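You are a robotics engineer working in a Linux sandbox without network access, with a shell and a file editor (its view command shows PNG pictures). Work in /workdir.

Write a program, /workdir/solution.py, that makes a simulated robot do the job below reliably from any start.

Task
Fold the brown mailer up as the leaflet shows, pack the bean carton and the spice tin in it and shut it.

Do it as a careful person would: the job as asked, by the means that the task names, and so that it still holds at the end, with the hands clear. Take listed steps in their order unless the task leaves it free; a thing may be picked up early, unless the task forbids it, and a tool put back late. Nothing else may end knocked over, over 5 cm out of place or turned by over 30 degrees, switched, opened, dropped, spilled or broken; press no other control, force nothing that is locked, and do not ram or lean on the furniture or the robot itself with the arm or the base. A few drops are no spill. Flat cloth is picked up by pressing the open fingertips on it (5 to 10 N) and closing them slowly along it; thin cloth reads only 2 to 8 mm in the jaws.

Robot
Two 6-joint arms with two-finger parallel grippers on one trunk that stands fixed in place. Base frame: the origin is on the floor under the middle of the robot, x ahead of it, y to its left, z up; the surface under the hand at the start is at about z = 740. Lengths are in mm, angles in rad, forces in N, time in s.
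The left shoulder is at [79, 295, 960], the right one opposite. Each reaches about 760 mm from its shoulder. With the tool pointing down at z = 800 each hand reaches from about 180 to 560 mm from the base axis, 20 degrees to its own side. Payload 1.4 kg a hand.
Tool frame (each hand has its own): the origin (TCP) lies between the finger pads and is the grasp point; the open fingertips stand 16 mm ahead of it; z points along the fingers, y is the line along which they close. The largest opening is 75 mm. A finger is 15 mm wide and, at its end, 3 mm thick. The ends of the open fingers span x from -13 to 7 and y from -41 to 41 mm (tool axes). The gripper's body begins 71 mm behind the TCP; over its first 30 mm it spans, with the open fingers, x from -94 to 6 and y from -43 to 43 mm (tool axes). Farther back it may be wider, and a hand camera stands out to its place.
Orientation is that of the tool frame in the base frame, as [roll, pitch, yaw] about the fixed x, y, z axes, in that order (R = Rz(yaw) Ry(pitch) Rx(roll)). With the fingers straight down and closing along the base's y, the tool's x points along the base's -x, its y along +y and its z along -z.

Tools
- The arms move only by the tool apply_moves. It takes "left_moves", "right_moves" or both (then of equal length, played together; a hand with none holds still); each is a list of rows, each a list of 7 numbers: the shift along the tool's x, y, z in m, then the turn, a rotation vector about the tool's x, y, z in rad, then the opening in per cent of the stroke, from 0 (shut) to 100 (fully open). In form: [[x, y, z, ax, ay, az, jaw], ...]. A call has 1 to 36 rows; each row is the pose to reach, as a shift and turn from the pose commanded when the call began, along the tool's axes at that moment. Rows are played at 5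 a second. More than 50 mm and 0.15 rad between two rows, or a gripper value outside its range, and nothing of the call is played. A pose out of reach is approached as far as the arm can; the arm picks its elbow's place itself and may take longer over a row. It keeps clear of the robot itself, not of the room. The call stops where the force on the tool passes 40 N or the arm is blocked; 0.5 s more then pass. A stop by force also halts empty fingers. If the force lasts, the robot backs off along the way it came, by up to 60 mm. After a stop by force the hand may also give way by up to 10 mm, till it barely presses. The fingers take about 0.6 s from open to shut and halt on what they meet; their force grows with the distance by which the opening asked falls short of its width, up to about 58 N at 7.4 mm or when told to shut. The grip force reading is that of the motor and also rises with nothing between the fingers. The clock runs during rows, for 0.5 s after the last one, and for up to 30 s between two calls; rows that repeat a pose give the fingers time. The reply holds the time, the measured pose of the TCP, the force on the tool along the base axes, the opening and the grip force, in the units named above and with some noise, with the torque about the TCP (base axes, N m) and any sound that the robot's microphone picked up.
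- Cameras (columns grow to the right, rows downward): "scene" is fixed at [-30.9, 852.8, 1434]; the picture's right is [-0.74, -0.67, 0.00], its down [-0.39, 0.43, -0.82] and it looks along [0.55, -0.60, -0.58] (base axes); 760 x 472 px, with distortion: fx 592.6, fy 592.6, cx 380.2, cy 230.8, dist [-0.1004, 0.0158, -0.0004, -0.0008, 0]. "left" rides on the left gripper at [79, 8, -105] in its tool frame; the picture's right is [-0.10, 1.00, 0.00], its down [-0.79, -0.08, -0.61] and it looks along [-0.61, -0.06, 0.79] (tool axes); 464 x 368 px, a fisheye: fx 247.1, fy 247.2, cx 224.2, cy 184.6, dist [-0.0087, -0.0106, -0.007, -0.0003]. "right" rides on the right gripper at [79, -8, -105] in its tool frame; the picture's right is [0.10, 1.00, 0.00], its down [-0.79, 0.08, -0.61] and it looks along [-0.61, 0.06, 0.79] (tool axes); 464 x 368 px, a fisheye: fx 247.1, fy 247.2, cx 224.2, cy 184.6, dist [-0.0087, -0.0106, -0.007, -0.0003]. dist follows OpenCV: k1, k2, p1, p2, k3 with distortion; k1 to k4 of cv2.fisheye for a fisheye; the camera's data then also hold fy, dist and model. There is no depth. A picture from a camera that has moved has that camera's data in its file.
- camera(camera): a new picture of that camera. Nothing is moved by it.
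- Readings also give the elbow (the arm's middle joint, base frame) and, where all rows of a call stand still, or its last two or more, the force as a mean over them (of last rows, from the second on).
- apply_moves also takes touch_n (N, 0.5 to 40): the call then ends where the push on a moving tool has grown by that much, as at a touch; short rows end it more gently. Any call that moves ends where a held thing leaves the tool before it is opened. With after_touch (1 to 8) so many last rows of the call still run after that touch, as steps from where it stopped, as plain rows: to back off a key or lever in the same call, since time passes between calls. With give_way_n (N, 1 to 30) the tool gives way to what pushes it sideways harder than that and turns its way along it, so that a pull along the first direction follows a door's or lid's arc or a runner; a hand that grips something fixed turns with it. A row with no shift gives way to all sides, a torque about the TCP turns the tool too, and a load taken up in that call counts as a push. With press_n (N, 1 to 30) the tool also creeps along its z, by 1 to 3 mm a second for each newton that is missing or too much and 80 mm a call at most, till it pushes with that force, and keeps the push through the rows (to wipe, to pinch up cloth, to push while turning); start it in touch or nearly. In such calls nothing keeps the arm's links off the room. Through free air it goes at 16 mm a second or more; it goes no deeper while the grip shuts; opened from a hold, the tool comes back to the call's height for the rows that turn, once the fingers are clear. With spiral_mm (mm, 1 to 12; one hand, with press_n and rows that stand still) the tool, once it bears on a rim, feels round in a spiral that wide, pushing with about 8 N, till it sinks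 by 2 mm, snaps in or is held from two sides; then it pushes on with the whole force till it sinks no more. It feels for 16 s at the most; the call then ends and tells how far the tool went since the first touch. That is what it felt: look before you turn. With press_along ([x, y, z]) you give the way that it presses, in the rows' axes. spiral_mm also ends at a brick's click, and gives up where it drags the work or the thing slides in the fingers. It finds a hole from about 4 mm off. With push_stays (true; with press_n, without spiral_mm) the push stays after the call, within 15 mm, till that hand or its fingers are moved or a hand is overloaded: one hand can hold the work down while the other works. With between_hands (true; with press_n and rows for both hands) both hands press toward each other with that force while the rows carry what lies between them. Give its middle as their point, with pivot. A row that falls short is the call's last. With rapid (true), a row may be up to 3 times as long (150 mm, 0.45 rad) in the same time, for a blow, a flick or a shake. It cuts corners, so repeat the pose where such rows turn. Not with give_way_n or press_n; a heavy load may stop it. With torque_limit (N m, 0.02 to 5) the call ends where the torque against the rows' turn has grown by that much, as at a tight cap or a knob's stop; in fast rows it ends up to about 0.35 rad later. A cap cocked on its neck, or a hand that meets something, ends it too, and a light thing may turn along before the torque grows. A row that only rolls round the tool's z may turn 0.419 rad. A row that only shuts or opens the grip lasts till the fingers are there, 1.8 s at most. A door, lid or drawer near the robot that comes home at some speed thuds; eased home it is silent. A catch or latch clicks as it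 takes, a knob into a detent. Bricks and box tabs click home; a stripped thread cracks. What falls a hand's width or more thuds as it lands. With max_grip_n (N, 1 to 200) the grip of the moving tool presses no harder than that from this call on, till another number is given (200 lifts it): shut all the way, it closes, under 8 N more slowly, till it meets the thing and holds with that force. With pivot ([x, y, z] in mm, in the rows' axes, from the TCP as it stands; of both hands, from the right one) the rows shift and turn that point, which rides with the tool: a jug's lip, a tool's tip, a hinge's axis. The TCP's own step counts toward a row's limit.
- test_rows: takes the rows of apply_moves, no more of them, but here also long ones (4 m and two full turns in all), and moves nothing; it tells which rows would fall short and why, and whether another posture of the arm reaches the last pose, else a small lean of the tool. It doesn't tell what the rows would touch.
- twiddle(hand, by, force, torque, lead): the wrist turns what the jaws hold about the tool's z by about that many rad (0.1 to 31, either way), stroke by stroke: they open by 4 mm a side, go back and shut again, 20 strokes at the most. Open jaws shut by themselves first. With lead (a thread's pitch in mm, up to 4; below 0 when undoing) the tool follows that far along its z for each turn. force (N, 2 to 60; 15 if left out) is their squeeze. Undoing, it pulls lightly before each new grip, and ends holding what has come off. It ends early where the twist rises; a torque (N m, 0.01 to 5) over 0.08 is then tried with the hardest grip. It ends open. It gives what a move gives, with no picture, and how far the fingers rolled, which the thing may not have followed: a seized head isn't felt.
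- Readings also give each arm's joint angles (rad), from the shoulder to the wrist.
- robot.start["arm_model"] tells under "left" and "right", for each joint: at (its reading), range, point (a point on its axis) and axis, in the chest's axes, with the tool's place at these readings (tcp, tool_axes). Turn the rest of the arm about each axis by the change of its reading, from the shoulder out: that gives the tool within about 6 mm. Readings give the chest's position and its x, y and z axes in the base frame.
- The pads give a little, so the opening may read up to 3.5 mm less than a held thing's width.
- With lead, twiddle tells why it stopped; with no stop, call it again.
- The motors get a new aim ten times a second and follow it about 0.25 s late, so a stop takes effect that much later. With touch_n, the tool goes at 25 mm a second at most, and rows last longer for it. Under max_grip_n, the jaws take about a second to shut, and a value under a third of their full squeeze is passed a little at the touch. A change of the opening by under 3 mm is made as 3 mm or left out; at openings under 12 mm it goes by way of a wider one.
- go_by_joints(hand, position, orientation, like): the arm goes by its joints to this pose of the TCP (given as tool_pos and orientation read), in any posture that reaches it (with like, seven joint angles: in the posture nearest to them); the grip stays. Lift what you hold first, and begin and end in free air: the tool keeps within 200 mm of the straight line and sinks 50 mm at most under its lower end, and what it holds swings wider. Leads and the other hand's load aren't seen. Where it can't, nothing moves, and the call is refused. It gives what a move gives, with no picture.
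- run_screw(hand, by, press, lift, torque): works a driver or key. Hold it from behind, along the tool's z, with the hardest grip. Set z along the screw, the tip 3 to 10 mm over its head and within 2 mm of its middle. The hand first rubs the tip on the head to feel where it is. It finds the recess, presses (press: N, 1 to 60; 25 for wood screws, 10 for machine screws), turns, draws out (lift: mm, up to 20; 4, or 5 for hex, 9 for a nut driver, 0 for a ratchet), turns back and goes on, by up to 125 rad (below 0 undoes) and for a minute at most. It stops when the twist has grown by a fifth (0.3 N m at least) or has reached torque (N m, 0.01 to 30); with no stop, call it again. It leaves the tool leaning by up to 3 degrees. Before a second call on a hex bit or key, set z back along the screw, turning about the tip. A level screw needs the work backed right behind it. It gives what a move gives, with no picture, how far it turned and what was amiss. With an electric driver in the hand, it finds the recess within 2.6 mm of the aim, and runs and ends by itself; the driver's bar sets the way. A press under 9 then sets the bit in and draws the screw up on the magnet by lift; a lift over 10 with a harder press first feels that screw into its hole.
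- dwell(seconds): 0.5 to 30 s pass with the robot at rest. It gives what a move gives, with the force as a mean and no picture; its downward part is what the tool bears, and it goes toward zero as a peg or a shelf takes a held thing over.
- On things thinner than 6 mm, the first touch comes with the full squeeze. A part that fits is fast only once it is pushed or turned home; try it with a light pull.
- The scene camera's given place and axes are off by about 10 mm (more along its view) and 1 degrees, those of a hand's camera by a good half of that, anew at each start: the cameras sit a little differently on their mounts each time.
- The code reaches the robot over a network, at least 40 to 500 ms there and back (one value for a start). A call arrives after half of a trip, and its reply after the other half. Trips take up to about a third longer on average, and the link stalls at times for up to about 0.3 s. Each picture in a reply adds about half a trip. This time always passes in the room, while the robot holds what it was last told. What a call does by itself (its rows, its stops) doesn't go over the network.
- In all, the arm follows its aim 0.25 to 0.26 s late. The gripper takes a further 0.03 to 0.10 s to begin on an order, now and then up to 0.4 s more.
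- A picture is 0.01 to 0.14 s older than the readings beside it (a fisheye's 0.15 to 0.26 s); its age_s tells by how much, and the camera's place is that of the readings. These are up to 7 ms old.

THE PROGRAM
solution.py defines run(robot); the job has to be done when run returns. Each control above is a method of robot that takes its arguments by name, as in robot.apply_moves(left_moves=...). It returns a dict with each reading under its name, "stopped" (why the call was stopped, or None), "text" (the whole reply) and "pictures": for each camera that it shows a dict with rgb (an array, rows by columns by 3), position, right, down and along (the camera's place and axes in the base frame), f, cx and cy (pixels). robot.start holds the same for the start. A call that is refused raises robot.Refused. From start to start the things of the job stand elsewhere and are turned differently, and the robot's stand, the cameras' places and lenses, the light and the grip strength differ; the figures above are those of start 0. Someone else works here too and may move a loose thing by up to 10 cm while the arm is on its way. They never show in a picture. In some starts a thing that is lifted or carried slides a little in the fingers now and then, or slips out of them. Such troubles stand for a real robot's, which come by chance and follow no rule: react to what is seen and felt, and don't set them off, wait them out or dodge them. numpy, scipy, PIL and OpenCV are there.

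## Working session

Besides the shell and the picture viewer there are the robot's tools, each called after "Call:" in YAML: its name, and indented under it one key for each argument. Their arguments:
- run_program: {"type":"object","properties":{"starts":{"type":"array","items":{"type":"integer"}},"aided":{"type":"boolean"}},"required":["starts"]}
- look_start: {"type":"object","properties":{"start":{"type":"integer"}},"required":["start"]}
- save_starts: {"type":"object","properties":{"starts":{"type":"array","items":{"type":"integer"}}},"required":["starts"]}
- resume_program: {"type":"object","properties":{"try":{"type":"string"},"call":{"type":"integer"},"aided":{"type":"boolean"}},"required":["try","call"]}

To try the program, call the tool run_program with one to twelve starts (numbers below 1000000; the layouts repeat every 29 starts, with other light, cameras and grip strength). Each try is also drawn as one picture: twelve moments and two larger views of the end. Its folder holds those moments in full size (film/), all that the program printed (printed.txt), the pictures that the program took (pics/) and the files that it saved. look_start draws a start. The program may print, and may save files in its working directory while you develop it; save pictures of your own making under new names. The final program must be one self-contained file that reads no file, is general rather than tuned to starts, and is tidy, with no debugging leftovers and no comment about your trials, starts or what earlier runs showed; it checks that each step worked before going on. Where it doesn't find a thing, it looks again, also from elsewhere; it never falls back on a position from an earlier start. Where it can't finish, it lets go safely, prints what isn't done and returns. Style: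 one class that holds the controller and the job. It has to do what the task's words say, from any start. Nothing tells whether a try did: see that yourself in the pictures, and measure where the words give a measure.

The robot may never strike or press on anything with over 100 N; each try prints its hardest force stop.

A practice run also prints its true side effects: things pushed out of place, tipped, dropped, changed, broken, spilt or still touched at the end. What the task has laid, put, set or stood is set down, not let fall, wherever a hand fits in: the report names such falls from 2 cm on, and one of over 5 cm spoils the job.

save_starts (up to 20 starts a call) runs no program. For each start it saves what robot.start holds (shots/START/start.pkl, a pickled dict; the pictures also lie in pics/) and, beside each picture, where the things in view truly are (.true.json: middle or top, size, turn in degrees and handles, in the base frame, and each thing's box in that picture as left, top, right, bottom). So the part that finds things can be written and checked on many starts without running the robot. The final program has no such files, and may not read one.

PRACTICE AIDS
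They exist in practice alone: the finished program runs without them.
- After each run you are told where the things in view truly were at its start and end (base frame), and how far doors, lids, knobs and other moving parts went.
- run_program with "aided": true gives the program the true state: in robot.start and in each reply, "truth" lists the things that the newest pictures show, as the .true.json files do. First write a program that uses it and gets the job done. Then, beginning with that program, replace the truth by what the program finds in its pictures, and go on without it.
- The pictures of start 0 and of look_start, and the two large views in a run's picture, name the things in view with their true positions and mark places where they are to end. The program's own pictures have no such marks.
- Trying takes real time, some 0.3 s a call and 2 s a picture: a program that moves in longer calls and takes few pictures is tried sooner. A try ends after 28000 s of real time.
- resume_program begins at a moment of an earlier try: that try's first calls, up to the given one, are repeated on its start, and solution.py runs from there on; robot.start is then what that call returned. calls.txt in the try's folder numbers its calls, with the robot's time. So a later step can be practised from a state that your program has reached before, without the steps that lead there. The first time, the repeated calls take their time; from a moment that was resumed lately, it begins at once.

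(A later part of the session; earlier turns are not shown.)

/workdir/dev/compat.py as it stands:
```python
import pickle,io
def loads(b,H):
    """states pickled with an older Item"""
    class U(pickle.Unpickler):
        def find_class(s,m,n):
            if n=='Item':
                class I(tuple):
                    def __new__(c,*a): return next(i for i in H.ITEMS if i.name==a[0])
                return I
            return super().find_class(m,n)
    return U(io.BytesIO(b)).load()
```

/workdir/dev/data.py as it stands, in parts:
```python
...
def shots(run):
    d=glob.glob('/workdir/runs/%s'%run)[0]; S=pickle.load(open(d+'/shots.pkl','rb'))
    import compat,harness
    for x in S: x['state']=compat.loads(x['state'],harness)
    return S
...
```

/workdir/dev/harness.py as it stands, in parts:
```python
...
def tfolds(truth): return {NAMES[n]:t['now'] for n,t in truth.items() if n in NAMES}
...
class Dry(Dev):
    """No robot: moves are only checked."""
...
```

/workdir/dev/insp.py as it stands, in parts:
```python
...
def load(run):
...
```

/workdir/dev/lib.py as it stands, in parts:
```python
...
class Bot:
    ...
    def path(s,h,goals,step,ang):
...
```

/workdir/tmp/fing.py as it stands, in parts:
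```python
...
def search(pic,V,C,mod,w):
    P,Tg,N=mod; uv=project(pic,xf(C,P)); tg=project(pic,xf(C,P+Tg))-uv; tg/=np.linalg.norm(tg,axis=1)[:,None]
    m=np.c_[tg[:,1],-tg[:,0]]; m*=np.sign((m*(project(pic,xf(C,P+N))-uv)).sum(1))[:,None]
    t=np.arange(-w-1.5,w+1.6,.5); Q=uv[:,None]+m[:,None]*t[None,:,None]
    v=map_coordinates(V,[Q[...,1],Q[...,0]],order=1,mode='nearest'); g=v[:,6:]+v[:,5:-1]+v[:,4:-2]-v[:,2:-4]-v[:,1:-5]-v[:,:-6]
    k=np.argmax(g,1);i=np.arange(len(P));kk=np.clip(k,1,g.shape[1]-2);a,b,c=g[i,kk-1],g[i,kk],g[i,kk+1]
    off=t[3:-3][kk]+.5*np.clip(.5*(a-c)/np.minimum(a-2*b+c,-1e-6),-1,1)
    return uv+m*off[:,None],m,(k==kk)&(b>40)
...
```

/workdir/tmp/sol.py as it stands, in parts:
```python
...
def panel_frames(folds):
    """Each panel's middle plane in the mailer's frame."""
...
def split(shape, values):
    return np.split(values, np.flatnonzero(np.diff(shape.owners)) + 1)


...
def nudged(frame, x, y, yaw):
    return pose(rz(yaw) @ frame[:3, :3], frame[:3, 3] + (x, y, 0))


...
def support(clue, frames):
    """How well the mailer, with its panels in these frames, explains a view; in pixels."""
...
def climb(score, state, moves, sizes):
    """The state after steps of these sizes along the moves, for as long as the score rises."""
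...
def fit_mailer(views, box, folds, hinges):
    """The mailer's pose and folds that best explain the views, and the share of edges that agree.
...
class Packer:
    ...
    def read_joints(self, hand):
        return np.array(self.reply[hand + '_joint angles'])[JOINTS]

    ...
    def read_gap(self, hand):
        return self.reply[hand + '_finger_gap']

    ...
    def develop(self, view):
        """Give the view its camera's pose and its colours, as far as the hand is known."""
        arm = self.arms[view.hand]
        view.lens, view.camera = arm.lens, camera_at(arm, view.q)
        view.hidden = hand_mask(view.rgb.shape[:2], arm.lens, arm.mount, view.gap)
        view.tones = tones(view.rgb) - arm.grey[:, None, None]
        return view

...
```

```bash
cd /workdir; for s in 126 130 124 127 123; do echo "=========== $s"; awk '/== 17/{p=1} p' runs/150_start$s/trace.txt | grep -e lead_tuck -e press_lid -e 'seen off' -e '== ' | cut -c1-110 | sed 's/lead_tuck:17//; s/press_lid:17/P/'; done | awk 'length>0' | head -170
```

```text
=========== 126
== 17 set the wings square [914]
   seen off (3 -0 -0.3) wingL 90/88 wingR 86/85 lid 4/3 tuck 75/76 ton tin
== 18 shut the lid [939]
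[941] 61 r(-1 46 222.7) F(2 -4 -2) g61.0/0 | 
[942] 62 r(-1 45 202.0) F(-1 2 0) g61.0/0 | 
[943] 64 r(-0 24 180.0) F(-1 4 3) g55.0/1 | lid=17 tuck=94
[944] 64 r(-2 11 161.2) F(-1 4 2) g44.2/0 | lid=19 tuck=112
[945] 64 r(-2 1 144.7) F(-0 1 5) g30.1/2 | lid=31 tuck=132
[946] 66 r(-3 -5 135.7) F(3 -4 2) g33.3/2 | 431 -7 741 -87 wingR=88 lid=37
[949] 70 r(-1 -6 126.4) F(-1 0 4) g34.0/2 | 431 -7 741 -87 lid=42
[950] 70 r(-1 -9 118.1) F(-1 0 3) g34.2/3 | lid=48
[951] 70 r(-2 -9 108.8) F(-1 -1 7) g35.7/2 | 433 -6 741 -87 lid=53 tuck=139
[952] 70 r(-2 -10 103.0) F(-0 -1 4) g37.4/2 | 434 -6 741 -87 lid=56
[953] 70 r(-2 -11 95.3) F(0 -2 6) g40.8/2 | lid=60 tuck=137
[954] P74 r(-3 -38 90.5) F(-1 3 2) g70.3/2 | 421 -7 741 -87 tuck=107
[955] P74 r(-3 -42 79.9) F(-0 -0 6) g70.0/1 | 420 -7 741 -87 lid=71 tuck=103
[956] P74 r(-3 -44 72.6) F(0 1 4) g70.0/0 | lid=79 tuck=99
[957] P74 r(-3 -46 66.5) F(-0 0 5) g70.0/1 | lid=85 tuck=94
[958] P74 r(-3 -47 59.8) F(1 1 6) g70.0/1 | wingR=89 lid=91 tuck=89
[959] P74 r(-2 -45 58.9) F(4 -6 14) g70.0/0 | 
[960] P74 r(-2 -47 57.9) F(2 -3 15) g70.0/1 | 
[961] P75 r(-2 -45 67.9) F(-0 -0 -2) g69.9/0 | lid=87 tuck=93
[962] P76 r(1 -40 99.2) F(-0 -0 -1) g69.9/0 | 421 -7 741 -87 lid=80 tuck=98
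   seen off (2 -0 -0.3) wingL 90/89 wingR 85/89 lid 80/79 tuck 110/98 ton tin
== 18 shut the lid [981]
[984] P74 r(4 -49 81.6) F(-0 -0 1) g69.9/0 | 
[985] P74 r(4 -50 74.7) F(2 -1 2) g69.9/0 | 
[986] P74 r(4 -51 66.6) F(1 -0 4) g69.9/0 | lid=87 tuck=92
[987] P74 r(4 -50 60.5) F(3 -5 4) g69.9/0 | lid=92 tuck=88
[988] P74 r(3 -48 58.6) F(1 -3 11) g70.0/1 | 428 -9 741 -85 
[989] P74 r(3 -47 58.4) F(3 -5 13) g69.9/0 | 
[990] P74 r(4 -47 57.8) F(3 -6 16) g70.0/1 | 
[991] P75 r(1 -44 68.0) F(-0 -0 -2) g69.9/0 | lid=87 tuck=93
[992] P76 r(0 -39 97.3) F(-1 -0 -2) g69.9/0 | 
   seen off (3 -0 0.1) wingL 90/89 wingR 116/89 lid 97/87 tuck 110/93 ton tin
=========== 130
== 17 set the wings square [930]
   seen off (3 1 0.8) wingR 86/85 wingL 87/86 lid 4/3 tuck 74/76 ton tin
== 18 shut the lid [955]
[957] 61 r(0 46 224.4) F(1 -5 -2) g60.9/0 | 
[958] 62 r(0 44 198.9) F(0 5 0) g60.9/0 | lid=6
[959] 64 r(0 24 180.4) F(-0 3 3) g54.8/0 | lid=18 tuck=89
[960] 64 r(-1 9 160.0) F(-0 3 3) g44.7/0 | tuck=110
[961] 64 r(-2 0 145.4) F(1 2 5) g29.9/1 | lid=31 tuck=128
[962] 66 r(-2 -3 135.3) F(0 1 4) g30.2/2 | 433 -8 741 -84 wingR=87 lid=36 tuck=134
[965] 70 r(-2 -4 126.3) F(1 -3 1) g32.2/2 | 434 -8 741 -84 wingL=88 lid=40 tuck=136
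[966] 70 r(-2 -5 120.3) F(-1 1 4) g33.9/2 | lid=43
[967] 70 r(-2 -8 111.6) F(1 0 4) g37.1/2 | 435 -8 741 -84 lid=48
[968] 70 r(-2 -10 104.2) F(1 -2 6) g37.1/2 | lid=53
[969] 70 r(-2 -10 94.7) F(1 -1 6) g40.6/3 | lid=58
[970] P74 r(-3 -34 92.4) F(-1 4 3) g70.5/4 | 423 -9 741 -84 lid=54 tuck=111
[971] P74 r(-3 -38 82.9) F(2 0 1) g69.9/1 | lid=65 tuck=105
[972] P74 r(-4 -42 74.1) F(1 -1 7) g69.9/0 | lid=74 tuck=102
[973] P74 r(-3 -42 72.2) F(5 -5 21) g69.6/0 | front=90
[974] P74 r(-2 -43 67.0) F(7 -4 29) g69.3/0 | 
[975] P74 r(-2 -42 66.8) F(10 -8 34) g69.3/0 | 
[976] P74 r(0 -45 64.1) F(6 -6 33) g69.3/0 | 
[977] P75 r(-4 -40 74.3) F(2 -2 5) g69.9/0 | 
[978] P76 r(-1 -38 97.4) F(-1 0 -1) g70.2/1 | lid=56
   seen off (3 0 -0.3) wingR 86/88 wingL 80/89 lid 48/46 tuck 81/81 ton tin
== 18 shut the lid [997]
[1001] 61 r(0 -27 162.9) F(-0 -0 2) g67.9/0 | 
[1002] 62 r(1 -29 137.2) F(0 0 2) g67.9/0 | 
[1003] 64 r(-0 2 143.8) F(0 -4 0) g60.0/1 | 435 -38 742 -82 lid=37 tuck=114
[1004] 64 r(-0 8 141.3) F(2 -5 2) g47.0/1 | 436 -38 742 -82 lid=35 tuck=128
[1005] 64 r(-0 13 139.9) F(1 -6 1) g32.2/1 | 437 -38 742 -81 back=89 lid=33 tuck=138
[1006] 70 r(-1 4 128.8) F(-1 1 2) g32.2/1 | 438 -38 742 -81 lid=41 tuck=137
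[1007] 70 r(0 1 120.7) F(-1 1 1) g34.8/1 | 438 -38 741 -81 lid=45
[1008] 70 r(-1 -2 111.8) F(-1 1 1) g35.4/1 | lid=50
[1009] 70 r(-1 -4 106.4) F(-1 -1 2) g38.6/1 | lid=54
[1010] 70 r(-1 -4 99.3) F(0 -2 4) g39.4/1 | 439 -38 741 -81 lid=57
[1011] P74 r(-2 -35 90.8) F(-1 4 2) g70.2/2 | 428 -40 741 -81 back=91 lid=59 tuck=104
[1012] P74 r(-2 -34 87.4) F(4 -5 20) g70.8/4 | 427 -40 741 -81 back=89 lid=61
[1013] P74 r(-2 -42 72.4) F(1 -0 2) g69.9/0 | back=91 lid=77 tuck=101
[1014] P74 r(-2 -44 66.4) F(1 1 4) g70.2/1 | wingR=89 lid=81 tuck=97
[1015] P74 r(-2 -45 59.3) F(0 1 4) g70.2/1 | lid=88 tuck=92
[1016] P74 r(-1 -45 55.9) F(2 -1 5) g70.2/1 | lid=91 tuck=89
[1017] P74 r(0 -47 55.2) F(-1 1 7) g70.2/2 | 
[1018] P75 r(-1 -46 67.7) F(-0 -0 -2) g69.9/0 | 426 -41 741 -81 
[1019] P76 r(1 -41 96.3) F(-0 -0 -2) g69.9/0 | 
   seen off (3 0 0.1) wingR 112/89 wingL 95/89 lid 100/91 tuck 102/89 ton tin
=========== 124
== 17 set the wings square [911]
   seen off (3 -0 0.2) wingR 87/87 lid 4/3 tuck 69/71 wingL 87/86 ton tin
== 18 shut the lid [936]
[938] 61 r(-1 47 227.8) F(0 -1 1) g59.6/0 | 
[939] 62 r(-1 45 202.5) F(0 4 2) g59.6/0 | 
[940] 64 r(-0 22 181.3) F(-0 5 3) g56.6/0 | lid=16 tuck=80
[941] 64 r(-3 7 161.2) F(-1 3 2) g44.8/0 | lid=20 tuck=101
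[942] 64 r(-4 -2 144.7) F(2 -3 2) g28.8/1 | 422 -7 741 -85 lid=33 tuck=116
[943] 66 r(-3 -10 134.7) F(0 0 5) g32.0/2 | lid=39 wingL=88
[946] 70 r(-3 -12 124.8) F(1 -3 3) g32.0/1 | 425 -6 741 -85 lid=45 tuck=120
[947] 70 r(-3 -14 117.1) F(-1 -2 5) g35.2/2 | lid=48
[948] 70 r(-4 -17 107.3) F(1 -4 6) g35.4/3 | lid=54 tuck=122
[949] 70 r(-3 -18 99.0) F(-0 -4 6) g38.8/3 | 426 -6 741 -85 lid=58
[950] 70 r(-3 -18 91.8) F(0 -3 6) g39.6/2 | 427 -6 741 -85 back=91 lid=62
[951] P74 r(-2 -43 87.6) F(-1 3 1) g70.0/1 | 416 -10 741 -86 tuck=92
[952] P74 r(-2 -47 77.7) F(1 -0 4) g69.6/1 | lid=70 tuck=83
[953] P74 r(-1 -49 69.9) F(-0 -0 4) g69.6/0 | lid=76 tuck=75
[954] P74 r(-2 -50 65.1) F(-0 1 4) g69.6/0 | lid=81 tuck=72
[955] P74 r(-1 -51 58.6) F(3 -3 7) g69.6/0 | lid=85 tuck=61
[956] P74 r(-1 -50 56.9) F(4 -6 11) g69.6/0 | 417 -9 741 -86 front=91
[957] P74 r(-2 -51 57.0) F(1 -3 15) g69.8/1 | 
[958] P75 r(-2 -47 68.2) F(-0 -0 -1) g69.6/0 | lid=79 tuck=70
[959] P76 r(-2 -42 97.1) F(-1 -1 -1) g69.6/0 | 418 -9 741 -86 lid=65 tuck=78
   seen off (3 -1 0.4) wingR 94/89 lid 53/52 tuck 70/72 wingL 85/89 ton tin
== 18 shut the lid [978]
[982] 61 r(-3 -37 160.2) F(1 0 1) g66.6/0 | 
[983] 62 r(-1 -38 134.6) F(0 -0 1) g66.6/0 | 
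[984] 64 r(-2 -8 138.3) F(2 -4 2) g60.8/1 | 434 -16 742 -80 lid=48 tuck=94
[985] 64 r(-2 -1 134.3) F(1 -6 2) g49.6/2 | 436 -15 742 -80 back=89 tuck=112
[986] 64 r(-2 3 131.8) F(-0 -7 2) g32.8/2 | 437 -15 742 -80 tilt 1 lid=45 tuck=128
[987] 70 r(-2 -3 127.0) F(-1 -1 3) g32.8/1 | 438 -15 742 -80 lid=48 tuck=125
[988] 70 r(-2 -7 119.0) F(-0 -0 1) g36.0/1 | 439 -15 742 -80 lid=54 tuck=121
[989] 70 r(-1 -12 108.2) F(-0 -2 3) g36.0/1 | 439 -15 741 -80 lid=59
[990] 70 r(-1 -13 100.9) F(-0 0 1) g39.2/2 | 440 -15 741 -79 lid=64 tuck=119
[991] 70 r(-1 -15 93.7) F(1 -5 2) g39.2/2 | 441 -15 741 -79 lid=68
[992] P74 r(0 -45 85.4) F(0 2 0) g69.8/1 | 437 -16 741 -79 tuck=104
[993] P74 r(-0 -50 75.7) F(0 -0 3) g69.6/0 | lid=76 tuck=101
[994] P74 r(-0 -51 67.4) F(-0 -0 3) g69.6/0 | lid=81 tuck=97
[995] P74 r(-0 -52 62.7) F(1 -1 3) g69.8/0 | back=91 lid=84 tuck=95
[996] P74 r(1 -53 56.4) F(1 -0 4) g69.6/0 | lid=88 front=90 tuck=91
[997] P74 r(0 -53 53.9) F(1 -0 4) g69.8/0 | lid=90
[998] P74 r(2 -55 51.3) F(-2 1 3) g69.8/1 | tuck=88
[999] P75 r(-3 -46 69.2) F(-0 0 -2) g69.6/0 | 
[1000] P76 r(-0 -41 97.1) F(-0 -1 -2) g69.6/0 | 
   seen off (3 0 0.2) wingR 114/89 lid 99/91 tuck 104/88 wingL 93/89 ton tin
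=========== 127
== 17 set the wings square [906]
   seen off (0 1 0.9) wingR 88/88 wingL 89/88 lid 4/3 tuck 76/77 tin ton
== 18 shut the lid [931]
[933] 61 r(-2 47 219.8) F(1 -5 -2) g61.0/0 | 
[934] 62 r(-0 43 196.5) F(-0 3 1) g61.0/1 | tuck=85
[935] 64 r(-2 25 176.8) F(-1 4 2) g55.2/0 | lid=11 tuck=99
[936] 64 r(-1 9 158.0) F(-2 2 3) g44.4/0 | lid=21 tuck=111
[937] 64 r(-1 1 142.5) F(1 1 4) g31.2/2 | back=91 lid=32 tuck=129
[938] 66 r(-2 -6 132.9) F(-0 1 5) g31.2/3 | lid=40 tuck=131
[941] 70 r(-1 -8 123.6) F(1 -1 4) g32.0/2 | 427 -6 741 -85 lid=46 tuck=134
[942] 70 r(-2 -4 119.1) F(0 1 2) g26.2/4 | 426 -6 741 -85 tuck=148
[943] 70 r(-2 -6 109.7) F(1 -2 4) g36.8/4 | 427 -6 741 -85 lid=49 tuck=139
[944] 70 r(-2 -9 101.7) F(1 0 4) g38.4/3 | lid=54
[945] 70 r(-1 -8 93.9) F(2 -3 6) g39.2/2 | 428 -6 741 -85 lid=60
[946] P74 r(-1 -39 87.1) F(1 1 2) g70.2/2 | 412 -9 741 -86 lid=62 tuck=107
[947] P74 r(-2 -44 78.1) F(1 0 6) g70.0/1 | 411 -8 741 -85 lid=72 tuck=103
[948] P74 r(-2 -45 73.4) F(3 -2 17) g69.6/0 | lid=76
[949] P74 r(-2 -46 64.6) F(1 -0 5) g70.0/1 | lid=85 tuck=94
[950] P74 r(-2 -48 57.4) F(1 1 5) g70.0/1 | lid=91 tuck=89
[951] P74 r(-1 -46 56.6) F(2 -3 12) g70.0/1 | 
[952] P74 r(-1 -47 56.8) F(2 -1 11) g70.0/2 | 
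[953] P75 r(-2 -46 66.6) F(-0 0 -2) g69.8/0 | 
[954] P76 r(0 -43 94.7) F(-0 -0 -1) g69.8/0 | 
   seen off (1 1 -0.2) wingR 114/89 wingL 89/89 lid 92/91 tuck 85/88 tin ton
=========== 123
== 17 set the wings square [881]
   seen off (0 -0 0.2) tuck 74/76 lid 5/4 wingL 90/88 wingR 88/86 ton tin
== 18 shut the lid [906]
[908] 61 r(-1 46 223.2) F(2 -3 -2) g60.0/0 | 
[909] 62 r(-0 42 198.2) F(-1 3 2) g60.0/0 | tuck=79
[910] 64 r(1 25 178.8) F(-1 3 2) g54.2/0 | tuck=91 lid=14
[911] 64 r(-0 10 159.4) F(-1 2 2) g44.1/0 | tuck=109 lid=20
[912] 64 r(-1 -1 142.9) F(1 1 5) g30.4/1 | tuck=126 lid=33
[913] 66 r(-1 -7 134.4) F(1 1 4) g30.4/3 | lid=40
[916] 70 r(-1 -9 124.3) F(1 -0 4) g33.9/2 | 428 -4 741 -85 lid=44
[917] 70 r(-1 -12 116.9) F(-1 -0 4) g33.9/2 | tuck=130 lid=50
[918] 70 r(-0 -14 106.0) F(2 -3 5) g37.4/2 | 429 -4 741 -85 lid=55
[919] 70 r(-0 -14 99.7) F(1 -3 6) g37.4/2 | tuck=131 lid=59
[920] 70 r(-1 -16 91.6) F(1 -4 6) g40.9/2 | 430 -4 741 -85 tuck=129 lid=63
[921] P74 r(-2 -37 90.1) F(-0 1 4) g69.0/2 | 419 -6 741 -86 tuck=104 lid=59 back=91
[922] P74 r(-2 -36 86.8) F(5 -5 19) g69.3/4 | front=91
```

```bash
cd /workdir; for s in 121 126 127 130 123; do echo "== $s"; awk '/== 18/{p=1} p' runs/150_start$s/trace.txt | grep -v -E '^\[|^     !|seen off|land' | cut -c1-200 | head; done; grep -h -o "\['[^]]*\]" runs/150_start*/trace.txt | sed 's/[0-9.]\+/N/g' | sort | uniq -c | sort -rn | head -12; python3 - <<'E'
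import pickle,glob
d=pickle.load(open('/workdir/runs/150_start121/shots.pkl','rb')) if 0 else None
E
ls shots | head -3; ls start0/pics; grep -o '"name": "[^"]*"' shots/0/pics/*scene*.true.json 2>/dev/null | head -30
```

```text
== 121
== 18 shut the lid [1001]
== 18 shut the lid [1043]
== 126
== 18 shut the lid [939]
== 18 shut the lid [981]
== 127
== 18 shut the lid [931]
== 130
== 18 shut the lid [955]
  [971] ['stopped in row 3 (right hand): the held thing left the tool; the commanded pose is now the measured one']
== 18 shut the lid [997]
  [1013] ['stopped in row 3 (right hand): the held thing left the tool; the commanded pose is now the measured one']
== 123
== 18 shut the lid [906]
      9 ['heard: click, click']
      6 ['stopped in row N (right hand): the held thing left the tool; the commanded pose is now the measured one']
      4 ['the left forearm leant on something, up to N N']
      2 ['stopped in row N (left hand): the held thing left the tool; the commanded pose is now the measured one']
      2 ['heard: click, click', 'stopped in row N (left hand): the held thing left the tool; the commanded pose is now the measured one']
      1 ['stopped in row N (right hand): the force on the tool passed its limit at N N (the readings are from after the stop); the commande']
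      1 ['stopped in row N (left hand): the force on the tool passed its limit at N N (the readings are from after the stop); the commanded']
      1 ['heard: click, click', 'stopped in row N (right hand): the held thing left the tool; the commanded pose is now the measured one']
0
1
10
000_left.json
000_left.png
000_right.json
000_right.png
000_scene.json
000_scene.png
"name": "brown mailer"
"name": "bean carton"
"name": "brown mailer inside"
"name": "spice tin"
"name": "brown mailer right back ear"
"name": "brown mailer right outer wall"
"name": "brown mailer right wall top"
"name": "brown mailer front wall"
"name": "brown mailer back wall"
"name": "brown mailer right lid wing"
"name": "brown mailer right inner wall"
"name": "brown mailer left front ear"
"name": "brown mailer lid"
"name": "brown mailer right front ear"
"name": "brown mailer left outer wall"
"name": "brown mailer left back ear"
```

```bash
cd /workdir; grep -n -B3 -A3 'leant on' runs/150_start*/trace.txt | cut -c1-210 | sed 's#runs/150_##; s#/trace.txt##' | head -50; grep -l 'leant on' runs/1[34]*/trace.txt
```

```text
start121-183-[279] crease_wall:1375 r(4 12 30.0) F(2 7 18) | 417 -104 741 179 bearR=-22 back=146 lid=-21 bearL=-22
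start121-184-[280] crease_wall:1375 r(5 9 26.6) F(2 8 26) | bearR=-29 back=149 lid=-26 bearL=-29
start121-185-[281] crease_wall:1378 r(6 26 29.2) F(-0 1 4) | bearR=-13 back=137 lid=-7 bearL=-13
start121:186:  [282] ['the left forearm leant on something, up to 4 N']
start121-187-[282] fold_back_wall:1827 l(2 -50 0.7) F(1 -7 20) | back=135 lid=-28
start121-188-[283] release_wall:1382 r(1 111 55.7) F(1 -1 2) | back=85 lid=-3
start121-189-[284] unpin:1042 l(-1 -41 45.3) F(-1 0 -2) | 417 -106 741 179 
--
start124-184-[279] crease_wall:1375 r(5 10 29.3) F(-1 7 17) | 416 -45 741 179 bearR=-18 back=145 lid=-20 bearL=-18
start124-185-[280] crease_wall:1375 r(5 9 26.6) F(1 8 21) | bearR=-24 back=147 lid=-23 bearL=-24
start124-186-[281] crease_wall:1378 r(6 29 30.1) F(-1 0 3) | bearR=-9 back=130 lid=-1 bearL=-9
start124:187:  [282] ['the left forearm leant on something, up to 6 N']
start124-188-[282] fold_back_wall:1827 l(3 -49 0.4) F(1 -7 21) | 416 -43 741 179 back=126 lid=-13
start124-189-[283] release_wall:1382 r(1 110 55.6) F(0 0 2) | back=84 lid=-2
start124-190-[284] unpin:1042 l(0 -42 48.0) F(-0 1 -2) | 416 -44 741 179 
--
start127-200-[311] crease_wall:1375 r(6 7 29.6) F(1 5 15) | 421 -38 741 -177 bearR=-19 back=145 bearL=-19 lid=-20
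start127-201-[312] crease_wall:1375 r(5 6 28.7) F(-1 5 19) | bearR=-24 back=147 bearL=-24 lid=-23
start127-202-[313] crease_wall:1378 r(8 28 26.9) F(-1 1 2) | front=18 bearR=-8 back=130 bearL=-8 lid=-2
start127:203:  [314] ['the left forearm leant on something, up to 9 N']
start127-204-[314] fold_back_wall:1827 l(3 -49 -1.4) F(-0 -4 22) | 422 -35 741 -178 back=125 lid=-14
start127-205-[315] release_wall:1382 r(2 109 55.1) F(-0 0 1) | back=84 lid=-2
start127-206-[316] unpin:1042 l(1 -42 46.4) F(-0 0 -1) | 422 -37 741 -178 
--
start130-183-[280] crease_wall:1375 r(6 8 28.9) F(2 8 17) | 414 -44 741 -178 bearR=-21 back=146 bearL=-21 lid=-20
start130-184-[281] crease_wall:1375 r(7 7 27.4) F(1 7 21) | bearR=-25 back=148 bearL=-25 lid=-23
start130-185-[282] crease_wall:1378 r(7 29 29.4) F(-0 2 3) | bearR=-9 back=130 bearL=-9 lid=-1
start130:186:  [283] ['the left forearm leant on something, up to 8 N']
start130-187-[283] fold_back_wall:1827 l(3 -49 -0.8) F(0 -4 20) | 415 -42 741 -179 back=126 lid=-12
start130-188-[284] release_wall:1382 r(2 110 56.6) F(0 0 0) | back=84 lid=-2
start130-189-[285] unpin:1042 l(1 -42 47.4) F(0 -0 -1) | 415 -43 741 -179 
runs/132_start21/trace.txt
runs/132_start4/trace.txt
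runs/132_start5/trace.txt
runs/133_start43/trace.txt
runs/133_start51/trace.txt
runs/133_start54/trace.txt
runs/133_start56/trace.txt
runs/137_start67/trace.txt
runs/137_start68/trace.txt
runs/137_start69/trace.txt
runs/137_start73/trace.txt
runs/137_start76/trace.txt
runs/137_start77/trace.txt
runs/137_start78/trace.txt
runs/139_start104/trace.txt
runs/139_start110/trace.txt
```

```bash
cd /workdir; for s in 121 124; do grep -n -B9 -A3 'passed its limit' runs/150_start$s/trace.txt | grep -v -e J4.lim | cut -c1-170; echo; done
```

```text
357-[496] roll_side:1473 l(86 -10 53.9) F(1 -3 4) g49.0/0 | outerL=90 fearL=90 topL=99
358-[497] roll_side:1475 l(86 -11 43.0) F(0 -3 3) g46.0/1 | innerL=30
359-[498] roll_side:1475 l(89 -10 37.0) F(-1 -1 4) g43.2/1 | innerL=39
360-[499] roll_side:1475 l(91 -9 29.0) F(-1 0 3) g40.2/1 | innerL=48
361-[500] roll_side:1475 l(93 -8 22.3) F(-2 -1 3) g36.1/1 | innerL=56
362-[501] roll_side:1478 l(93 -8 23.1) F(1 -2 0) g23.0/18 | 446 -3 742 -90 innerL=74 topL=90
363-[502] roll_side:1479 l(96 -8 23.0) F(-1 1 1) g17.0/20 | 446 -3 741 -90 innerL=93 topL=77
364-[503] let_go:1002 l(96 -8 23.4) F(-2 1 -1) g21.6/0 | innerL=87 topL=82
365-[504] press_ridge:1487 l(96 19 19.6) F(-2 -1 1) g21.6/1 | 447 -3 741 -90 
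366:  [505] ['stopped in row 3 (right hand): the force on the tool passed its limit at 40 N (the readings are from after the stop); the commande']
367-[505] press_ridge:1489 l(99 26 22.9) F(5 -7 8) g9.0/16 | 448 -3 741 -91 innerL=110 topL=70
368:SNAG stopped in row 3 (right hand): the force on the tool passed its limit at 40 N (the reading fold_side_wall:1880 press_tabs:1507 press_ridge:1489
369-[506] withdraw:974 l(99 24 20.6) F(0 -1 1) g35.0/0 | 
370-[507] withdraw:976 l(101 -10 72.7) F(-1 2 -1) g35.0/0 | 
371-[508] withdraw:976 l(100 -31 103.9) F(-1 2 -1) g35.0/0 | 

448-[598] roll_side:1473 r(87 -14 52.6) F(0 -3 4) g48.8/0 | outerR=90 topR=100 innerR=15 fearR=90
449-[599] roll_side:1475 r(86 -14 41.7) F(1 -2 3) g45.8/1 | innerR=31
450-[600] roll_side:1475 r(90 -13 34.7) F(-1 -1 5) g43.0/1 | bearR=91 innerR=41
451-[601] roll_side:1475 r(91 -13 27.0) F(-2 1 4) g40.0/1 | innerR=50
452-[602] roll_side:1475 r(94 -13 18.8) F(-1 -1 3) g37.2/0 | innerR=59
453-[603] roll_side:1478 r(92 -10 21.2) F(-1 0 -0) g22.8/20 | topR=90 innerR=74
454-[604] roll_side:1479 r(95 -11 21.0) F(-2 1 0) g18.8/20 | topR=81 innerR=88
455-[605] let_go:1002 r(97 -11 20.8) F(-2 -1 -2) g24.0/1 | topR=84 innerR=84
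456-[606] press_ridge:1487 r(96 16 17.8) F(-2 -1 2) g24.0/1 | 448 -6 741 -92 
457:  [607] ['stopped in row 3 (left hand): the force on the tool passed its limit at 40 N (the readings are from after the stop); the commanded']
458-[607] press_ridge:1489 r(98 24 22.2) F(2 -7 8) g10.0/8 | 450 -5 741 -91 topR=69 innerR=110
459:SNAG stopped in row 3 (left hand): the force on the tool passed its limit at 40 N (the readings fold_side_wall:1880 press_tabs:1507 press_ridge:1489
460-[608] withdraw:974 r(98 23 21.1) F(1 -1 2) g35.8/0 | 
461-[609] withdraw:976 r(100 -12 70.9) F(-1 2 -1) g35.8/0 | 
462-[610] withdraw:976 r(99 -32 103.3) F(-1 2 -2) g35.8/0 | 
```

```bash
cd /workdir; cat > /tmp/st.py <<'E'
import glob,re,os
for d in sorted(glob.glob('runs/1[2-5]*_start*')):
    f=d+'/trace.txt'
    if not os.path.exists(f): continue
    L=open(f).read().split('\n')
    idx=[i for i,l in enumerate(L) if l.startswith('== 18')]
    if not idx or not any(l.startswith('== 3') for l in L): continue
    st={}; out=[]; mx=0
    for i,l in enumerate(L):
        if l.startswith('[') and '|' in l:
            for k,v in re.findall(r'(\w+)=(-?\d+)',l.split('|',1)[1]): st[k]=int(v)
            mx=max(mx,st.get('tuck',0))
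        if l.startswith('== 5'): back=st.get('back'); front=st.get('front')
        if i in idx: out.append('[t%d mx%d w%d/%d l%d'%(st['tuck'],mx,st['wingL'],st['wingR'],st['lid']))
        if 'seen off' in l and out and not out[-1].endswith(']'):
            m=re.search(r'lid \d+/(\d+)',l)
            if m: out[-1]+=' mx%d -> %s]'%(mx,m[1])
    print(d[5:],'b',back,'f',front,*out)
E
python3 /tmp/st.py
```

```text
132_start17 b 84 f 88 [t73 mx132 w87/86 l3
133_start30 b 86 f 89 [t77 mx130 w90/87 l2 mx130 -> 91]
133_start33 b 84 f 89 [t73 mx129 w88/85 l4 mx129 -> 91]
133_start34 b 85 f 90 [t76 mx137 w89/86 l2 mx137 -> 91]
133_start36 b 83 f 89 [t76 mx136 w90/86 l4 mx136 -> 91]
133_start37 b 84 f 88 [t75 mx132 w88/86 l4 mx132 -> 91]
133_start41 b 84 f 88 [t79 mx139 w86/85 l4 mx139 -> 91]
133_start42 b 86 f 91 [t80 mx135 w89/88 l2 mx135 -> 91]
133_start43 b 84 f 89 [t79 mx140 w87/88 l2 mx140 -> 91]
133_start51 b 84 f 87 [t76 mx135 w92/87 l4 mx135 -> 91]
133_start54 b 84 f 89 [t79 mx136 w91/85 l2 mx136 -> 89]
133_start56 b 86 f 89 [t79 mx141 w87/87 l3 mx141 -> 91]
137_start58 b 88 f 91 [t79 mx138 w91/88 l4 mx138 -> 91]
137_start60 b 83 f 88 [t78 mx136 w91/86 l3 mx136 -> 92]
137_start64 b 83 f 88 [t74 mx134 w88/84 l4 mx134 -> 91]
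137_start67 b 86 f 91 [t82 mx141 w90/89 l3 mx141 -> 87]
137_start68 b 85 f 89 [t80 mx141 w89/87 l4 mx141 -> 90]
137_start69 b 85 f 89 [t79 mx138 w90/87 l4 mx138 -> 91]
137_start73 b 85 f 89 [t76 mx131 w87/87 l4 mx131 -> 91]
137_start74 b 83 f 89 [t77 mx138 w88/89 l4 mx138 -> 91]
137_start76 b 84 f 88 [t79 mx137 w87/85 l4 mx137 -> 91]
137_start77 b 84 f 88 [t76 mx134 w90/86 l4 mx134 -> 91]
137_start78 b 84 f 86 [t77 mx136 w89/85 l4 mx136 -> 91]
139_start100 b 84 f 88 [t77 mx135 w90/87 l4 mx135 -> 91]
139_start104 b 83 f 89 [t76 mx130 w87/86 l3 mx130 -> 91]
139_start110 b 83 f 89 [t76 mx134 w88/86 l2 mx134 -> 92]
150_start121 b 85 f 90 [t76 mx131 w89/88 l1 mx137 -> 45] [t80 mx137 w89/88 l45 mx138 -> 80]
150_start123 b 85 f 89 [t76 mx132 w88/87 l5 mx132 -> 91]
150_start124 b 84 f 90 [t72 mx128 w86/89 l4 mx128 -> 52] [t72 mx128 w88/89 l52 mx128 -> 91]
150_start126 b 85 f 89 [t76 mx132 w88/85 l4 mx139 -> 79] [t98 mx139 w88/89 l80 mx139 -> 87]
150_start127 b 84 f 89 [t77 mx136 w88/88 l3 mx148 -> 91]
150_start130 b 84 f 88 [t76 mx135 w86/85 l3 mx136 -> 46] [t81 mx136 w88/87 l46 mx138 -> 91]
```

```bash
cd /workdir; cat src/25_track.py; sed -n 1,175p src/20_sight.py
```

```text
RIMS = shape_of(BLANK, step=9)
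CORNER = vec(260, 150)
LABELS = np.max([painted((480, 520), [outline + CORNER]) * number
                 for number, outline in enumerate(BLANK, 1)], 0)     # the blank's panels, by the mm
LOOPS = np.concatenate([np.c_[np.roll(part, 1), np.roll(part, -1)]   # each rim point's neighbours
                        for part in split(RIMS, np.arange(len(RIMS.points)))])
ROLLS = ((0, 0, 0), (45, 10, 0), (50, 40, 65), (90, 90, 90))       # how a side wall may come to rest


def clues(view):
    """The view's brown pixels, counted for, its other pixels, counted against, and its edges."""
    brown = np.nan_to_num(2 * likeness(view, 'brown') - 1)
    down, right = np.gradient(view.tones[2])
    slopes = cv2.GaussianBlur(np.dstack([right ** 2, 2 * right * down, down ** 2]), (0, 0), 1)
    return SimpleNamespace(lens=view.lens, inward=inv(view.camera), brown=np.float32(brown),
                           shown=np.pad(~view.hidden & (view.tones[2] > 2.8), 1),
                           slopes=np.pad(slopes, ((1, 1), (1, 1), (0, 0))))


def in_sight(points, frames):
    """Which of the points no panel hides from the camera, all given in the camera's frame."""
    rays = points @ frames[:, :3, :3]
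    eyes = inv(frames)[:, None, :3, 3]
    shares = -eyes[..., 2] / (rays[..., 2] + 1e-9)
    hits = np.clip(eyes[..., :2] + shares[..., None] * rays[..., :2] + CORNER + .5, 0, (519, 479)).astype(int)
    struck = LABELS[hits[..., 1], hits[..., 0]] == np.arange(1, len(frames) + 1)[:, None]
    return ~(struck & (shares > 0) & (shares < .992)).any(0)


def support(clue, frames):
    """How well the mailer, with its panels in these frames, explains a view; in pixels."""
    frames = clue.inward @ frames
    points = placed(RIMS, frames)
    pixels = project(clue.lens, points)
    mask = painted(clue.brown.shape, split(RIMS, pixels))
    area = cv2.mean(clue.brown, mask)[0] * cv2.countNonZero(mask)
    column, row = np.clip(pixels + 1.5, 0, vec(*clue.shown.shape[::-1]) - 1).astype(int).T
    u, v = (pixels[LOOPS[:, 0]] - pixels[LOOPS[:, 1]]).T / 2
    length = np.hypot(u, v) + 1e-9
    crosswise, lengthwise = (np.sqrt(np.abs((clue.slopes[row, column] * np.c_[a * a, a * b, b * b]).sum(1)))
                             for a, b in ((v, -u), (u, v)))
    edges = (ramp((crosswise - lengthwise) / length, 0, .05) - .3) * length
    return area + 4 * edges[clue.shown[row, column] & in_sight(points, frames)].sum()


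def climb(score, state, moves, sizes):
    """The state after steps of these sizes along the moves, for as long as the score rises."""
    best = score(state)
    for size, move, way in product(sizes, moves, (1, -1)):
        while (value := score(state + way * size * move)) > best:
            best, state = value, state + way * size * move
    return state


def fit_mailer(views, box, folds, hinges):
    """The mailer's pose and folds that best explain the views, and the share of edges that agree.

    It may lie a hand's width from the box given; of its folds, only the hinges named may differ.
    """
    def unpack(state):
        return nudged(box, *state[:3] * (1, 1, .3)), {**folds, **dict(zip(hinges, state[3:]))}

    def framed(state):
        place, angles = unpack(state)
        return place @ np.array(list(panel_frames(angles).values()))

    def score(state):
        frames = framed(state)
        doubt = 3 * np.minimum(np.abs(state - expected)[3:], 40).sum()
        return sum(support(clue, frames) for clue in evidence) - doubt

    def bent(angles):
        return np.r_[state[:3], [angles.get(name, old) for name, old in zip(hinges, state[3:])]]

    def arrange(change):
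        frames = framed(state + change)
        return [(clue.lens, clue.inward @ frames) for clue in evidence]

    evidence, expected = list(map(clues, views)), vec(0, 0, 0, *map(folds.get, hinges))
    shifts, bends = np.split(np.eye(len(expected)), [3])
    grid = product((-70, 0, 70), (-70, 0, 70), range(-140, 141, 70))
    state = max((expected + shift @ shifts for shift in grid), key=score)
    state = climb(score, state, shifts, (24, 12, 6))
    for side in SIDES:
        state = max([state] + [bent(dict(zip(side_wall(side), angles))) for angles in ROLLS], key=score)
    moves = [*shifts, *bends] + [bends[hinges.index(PANELS[name][0])] - bend
                                 for name, bend in zip(hinges, bends) if PANELS[name][0] in hinges]
    for sizes in ((6, 3), (3, 1.5)):
        for name in hinges:
            state = max([state] + [bent({name: angle}) for angle in range(-30, 125, 5)], key=score)
        state = climb(score, state, moves, sizes)
    change, agreed = fit_edges([(likeness(view, 'brown'), MAILER) for view in views], arrange,
                               np.full(len(state), 5.0), (8, 5, 3, 3))
    return *unpack(state + change), agreed


def shown_inside(mark, view, box):
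    """How much of a mark's colour the view shows in the open box, as a share of the mark's area."""
    opening, outline = (project(view.lens, apply(inv(view.camera) @ box, points)) for points in (
        sampled(PANELS['floor'][3] * .9) + 66 * UP, solid(mark.outlines[0]) + 22 * UP))
    coloured = likeness(view, mark.colour)[painted(view.hidden.shape, [opening]) > 0] > .6
    return coloured.sum() / cv2.contourArea(np.float32(outline))
def solid(points):
    return np.c_[points, np.zeros(len(points))][:, :3]


def hull(points):
    return cv2.convexHull(np.float32(points[:, :2]))[:, 0]


def sampled(corners, step=4.0):
    """Points along a closed outline."""
    corners = solid(corners)
    sides = []
    for a, b in zip(corners, np.roll(corners, -1, 0)):
        count = int(np.ceil(norm(b - a) / step))
        sides.append(a + np.outer(np.arange(count) + .5, b - a) / count)
    return np.concatenate(sides)


def shape_of(outlines, thickness=0, step=4.0):
    """Faces for the edge search: points along their outlines, and the face that owns each."""
    rims = [sampled(outline, step) for outline in outlines]
    owners = np.repeat(np.arange(len(rims)), [len(rim) for rim in rims])
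    return Shape(np.concatenate(rims), owners, thickness)


def filled(outlines, step):
    """Points along the outlines and all over their faces, and the face that owns each."""
    faces = []
    for outline in outlines:
        grid = product(*map(np.arange, outline.min(0) + step / 2, outline.max(0), (step, step)))
        inner = [point for point in grid if cv2.pointPolygonTest(np.float32(outline), point, False) > 0]
        faces.append(np.r_[sampled(outline, step), solid(np.reshape(inner, (-1, 2)))])
    return Shape(np.concatenate(faces), np.repeat(np.arange(len(faces)), list(map(len, faces))), 0)


def footprint(item):
    """The item's outline from above, with its corners cut off."""
    x, y, cut = item.size[0] / 2, item.size[1] / 2, item.corner
    half = [(x - cut, -y), (x, cut - y), (x, y - cut), (x - cut, y)]
    return np.array(half + mirrored(half))


def block(item):
    corners, height = footprint(item), item.size[2]
    sides = [[(*a, 0), (*b, 0), (*b, height), (*a, height)]
             for a, b in zip(corners, np.roll(corners, 1, 0))]
    return shape_of([[(*corner, height) for corner in corners], *sides], step=2.5)


def guises(item):
    """The sets of marks by which the item is known: what is printed on its top, and its body."""
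    def mark(colour, outlines, height, shape=None):
        shape = shape or shape_of([solid(outline) + height * UP for outline in outlines], step=2.5)
        area = sum(cv2.contourArea(np.float32(outline)) for outline in outlines)
        return Mark(colour, outlines, height, shape, area)

    printed = [mark(*part, item.size[2]) for part in PRINTS.get(item.name, ())]
    body = [mark(item.colour, [footprint(item)], item.size[2] / 2, block(item))]
    return [printed, body] if printed else [body]


def finger_outline(side):
    """A finger of the open hand as its camera sees it."""
    inner = [(-42.6, 0, -40), (-22.2, 0, -10), (-15.4, 0, 0), (-11, 0, 5), (-3.5, 0, 12),
             (5, 0, 16.3)]
    outer = [(5, 2, 16.3), (6.5, 2.95, 14.5), (6.5, 4.8, 5), (6.5, 7.3, -10), (6.5, 10.9, -20),
             (6.5, 23.4, -50), (6.5, 24.85, -56)]
    return (np.array(inner + outer) + [0, STROKE / 2, 0]) * [1, side, 1]


Shape = namedtuple('Shape', 'points owners thickness')
Mark = namedtuple('Mark', 'colour outlines height shape area')
Match = namedtuple('Match', 'shape normals targets tried')
BLANK = [outline for *_, outline in PANELS.values()]
MAILER = shape_of(BLANK, 3)
FACES = filled(BLANK, 13)
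FINGERS = shape_of([finger_outline(1), finger_outline(-1)], step=2)
WOBBLE = vec(.6, .6, .6, .002, .002, .002)      # how far one picture's camera may be off
MOUNT_SPREAD = vec(5, 5, 5, .008, .008, .008)
ARM_SPREAD = np.r_[np.radians([.6, .7, .7, 3.5, 1.5, 2.5]), 2.5, 2.5, 2.5, MOUNT_SPREAD, 2.5, 1.5, 1.5, .004]
HOME = np.radians([-6, 6, 99, 76, 90, -6])      # a posture in which the readings are nearly true
SURVEY = ((310, 330, 960, 0, 0), (400, 330, 1010, 0, 20), (420, 110, 1000, -10, 20),
          (330, 100, 930, -20, -5), (400, 60, 844, -90, 0), (300, 20, 834, 0, 10),
          (420, 100, 854, 20, -15), (350, 30, 864, -70, -5), (300, 250, 900, 60, 0))


def project(lens, points):
    """Pixels of points that are given in the frame of a fisheye camera."""
    radius = np.hypot(points[..., 0], points[..., 1]) + 1e-9
    angle = np.arctan2(radius, points[..., 2])
    focus, column, row, *bends = lens
    bend = np.polyval([*bends[::-1], 1], np.minimum(angle, 1.2) ** 2)
    return points[..., :2] * (focus * angle * bend / radius)[..., None] + [column, row]


def lookup(image, pixels, outside=np.nan):
    return map_coordinates(image, [pixels[..., 1], pixels[..., 0]], order=1, cval=outside)


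def ramp(values, low, high):
    return np.clip((values - low) / (high - low), 0, 1)


def placed(shape, frames):
    frames = np.asarray(frames)[np.minimum(shape.owners, len(frames) - 1)]
    return np.einsum('nij,nj->ni', frames[:, :3, :3], shape.points) + frames[:, :3, 3]


def painted(size, outlines):
    mask = np.zeros(size, np.uint8)
    for outline in outlines:
        cv2.fillPoly(mask, [np.int32(outline * 16)], 1, shift=4)
    return mask


def split(shape, values):
    return np.split(values, np.flatnonzero(np.diff(shape.owners)) + 1)


def hand_mask(size, lens, mount, gap):
    """The pixels that the camera's own hand hides."""
    finger = np.array([(7, 0, 17), (7, 4, 17), (-4, 0, 13), (-16, 0, 0), (-46, 0, -40),
                       (-94, 0, -57), (7, 26, -56), (7, 0, -56)]) + [0, gap / 2, 0]
    body = np.array([(x, y, z) for x in (7, -94) for y in (-55, 55) for z in (-56, -200)])
    hulls = []
    for corners in (finger, finger * [1, -1, 1], body):
        shares = np.linspace(0, .5, 4)[:, None, None, None]
        points = (shares * corners + (1 - shares) * corners[:, None]).reshape(-1, 3)
        hulls.append(hull(project(lens, apply(inv(mount), points))))
    return cv2.dilate(painted(size, hulls), np.ones((7, 7))) > 0


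def tones(rgb):
    """How warm, how red and how light each pixel is."""
    red, green, blue = cv2.split(np.log(cv2.GaussianBlur(np.float32(rgb), (0, 0), .7) + 4))
    return np.array([red - blue, red - green, (red + green + blue) / 3])


def likeness(view, colour):
    """How much each pixel looks like the colour, from 0 to 1; not a number where it is hidden."""
    warm, red, light = view.tones
    unseen = view.hidden | (light < 2.8)
    if colour == 'black':
        darker = cv2.morphologyEx(np.float32(light), cv2.MORPH_BLACKHAT, np.ones((27, 27)))
        return np.where(unseen, np.nan, ramp(darker, .1, .65))
    share = {'brown': ramp(warm, .03, .39) * ramp(red, .5, .35), 'red': ramp(red, .15, .6),
             'cream': ramp(warm, .03, .22) * ramp(red, .15, .1) + ramp(warm, -.05, -.3),
             'blue': ramp(warm, -.05, -.3)}[colour]
    dark = (light < np.percentile(light, 80) - .8) & (share < .5)
    return np.where(unseen | dark, np.nan, share)


def match_edges(image, shape, lens, frames, window):
    """Find the shape's silhouette in the image, within the window of where the frames put it."""
    points = placed(shape, frames)
    pixels = project(lens, points)
    outlines = split(shape, pixels)
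    normals = []
    for outline in outlines:
        out = (np.roll(outline, -1, 0) - np.roll(outline, 1, 0))[:, ::-1] * [1, -1]
        normals.append(out / (norm(out, axis=1)[:, None] + 1e-9) * np.sign((out * outline).sum()))
    normals = np.concatenate(normals)
    steps = np.eye(4, 3, -1)[3] * shape.thickness / 2
    shift = ((project(lens, placed(shape._replace(points=shape.points + steps), frames)) - pixels)
             * normals).sum(1)
    pixels = pixels + np.abs(shift)[:, None] * normals
    mask = np.float32(painted(image.shape, outlines))
    clear = lookup(mask, pixels[:, None] + normals[:, None] * vec(2, 3.5, 5)[:, None], 1).max(1) < .3
    offsets = np.arange(-window - 2.5, window + 2.6, .5)
    profile = lookup(image, pixels[clear, None] + normals[clear, None] * offsets[:, None])
    fall = sliding_window_view(profile, 11, 1) @ vec(1, 1, 1, 1, 1, 0, -1, -1, -1, -1, -1) / 5
    tried = np.isfinite(fall[:, 2 * window]).sum()
    fall, offsets = np.nan_to_num(fall, nan=-1), offsets[5:-5]
    best = np.clip((fall * (1 - .3 * np.abs(offsets) / window)).argmax(1), 1, len(offsets) - 2)
    before, peak, after = (fall[np.arange(len(best)), best + step] for step in (-1, 0, 1))
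```

```bash
cd /workdir; cat > /tmp/lidscan.py <<'E'
import sys; sys.path.insert(0,'/workdir/dev')
import os; os.chdir('/workdir/tmp')
from harness import *
import compat
def views_of(shots,i):
    n,h=shots[i]['track']; V=[]
    for sh in shots[i-n+1:i+1]:
        s=Dry.__new__(Dry); s.__dict__.update(compat.loads(sh['state'],sys.modules['harness']))
        V.append(s.develop(SimpleNamespace(hand=sh['cam'],rgb=sh['pic']['rgb'],q=s.read_joints(sh['cam']),gap=s.read_gap(sh['cam']))))
    return s,V
for d in sorted(glob.glob('/workdir/runs/150_*')+glob.glob('/workdir/runs/137_start6[478]')+glob.glob('/workdir/runs/139*')+glob.glob('/workdir/runs/133_start5[146]')):
    shots=pickle.load(open(d+'/shots.pkl','rb'))
    for i in [i for i,x in enumerate(shots) if 'track' in x][-2:]:
        t=tfolds(shots[i]['truth'])
        if t['lid']<70: continue
        s,V=views_of(shots,i)
        box,folds,ag=fit_mailer(V,s.box,s.folds,['lid','tuck',('wing',1),('wing',-1)])
        ev=list(map(clues,V)); sc=[]
        for lid in (76,79,82,85,88,91):
            f={**folds,'lid':lid,'tuck':179.5-lid,('wing',1):89,('wing',-1):89,'back':91}
            fr=np.array(list(panel_frames(f).values()))
            score=lambda st: sum(support(c,nudged(box,*st*(1,1,.3))@fr) for c in ev)
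            st=climb(score,np.zeros(3),np.eye(3),(2,1)); sc.append(score(st))
        sc=np.array(sc); print(d[-12:],'true %.0f seen %.0f'%(t['lid'],folds['lid']),sc-sc.max())
E
python3 /tmp/lidscan.py
```

```text
/133_start51 true 91 seen 102 [-5268. -3998. -2309.  -898.  -183.     0.]
/133_start54 true 89 seen 95 [-5726. -4371. -2639.  -485.     0.  -430.]
/133_start56 true 91 seen 98 [-5646. -4571. -2967. -1045.     0.  -131.]
/137_start64 true 91 seen 98 [-5425. -4283. -2085.  -509.  -117.     0.]
/137_start67 true 87 seen 96 [-5462. -3911. -1579.     0.  -271.  -708.]
/137_start68 true 90 seen 95 [-5786. -4735. -3020. -1115.     0.   -50.]
139_start100 true 91 seen 92 [-5093. -3718. -2121.  -876.  -212.     0.]
139_start104 true 91 seen 103 [-5716. -4550. -2821. -1336.  -350.     0.]
139_start110 true 92 seen 98 [-5701. -4360. -2691. -1009.  -151.     0.]
150_start121 true 80 seen 100 [-1445.     0.  -793.  -824.  -669.  -633.]
150_start123 true 91 seen 93 [-5546. -4483. -2802.  -952.     0.   -62.]
150_start124 true 91 seen 99 [-4987. -4208. -2863.  -777.  -114.     0.]
150_start126 true 79 seen 80 [-890.    0. -885. -664. -887. -855.]
150_start126 true 87 seen 97 [-5729. -4018. -1354.     0.  -168.  -546.]
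150_start127 true 91 seen 92 [-5635. -4303. -2174.  -633.     0.  -207.]
150_start130 true 91 seen 100 [-5275. -3902. -2253.  -769.     0.   -67.]
```

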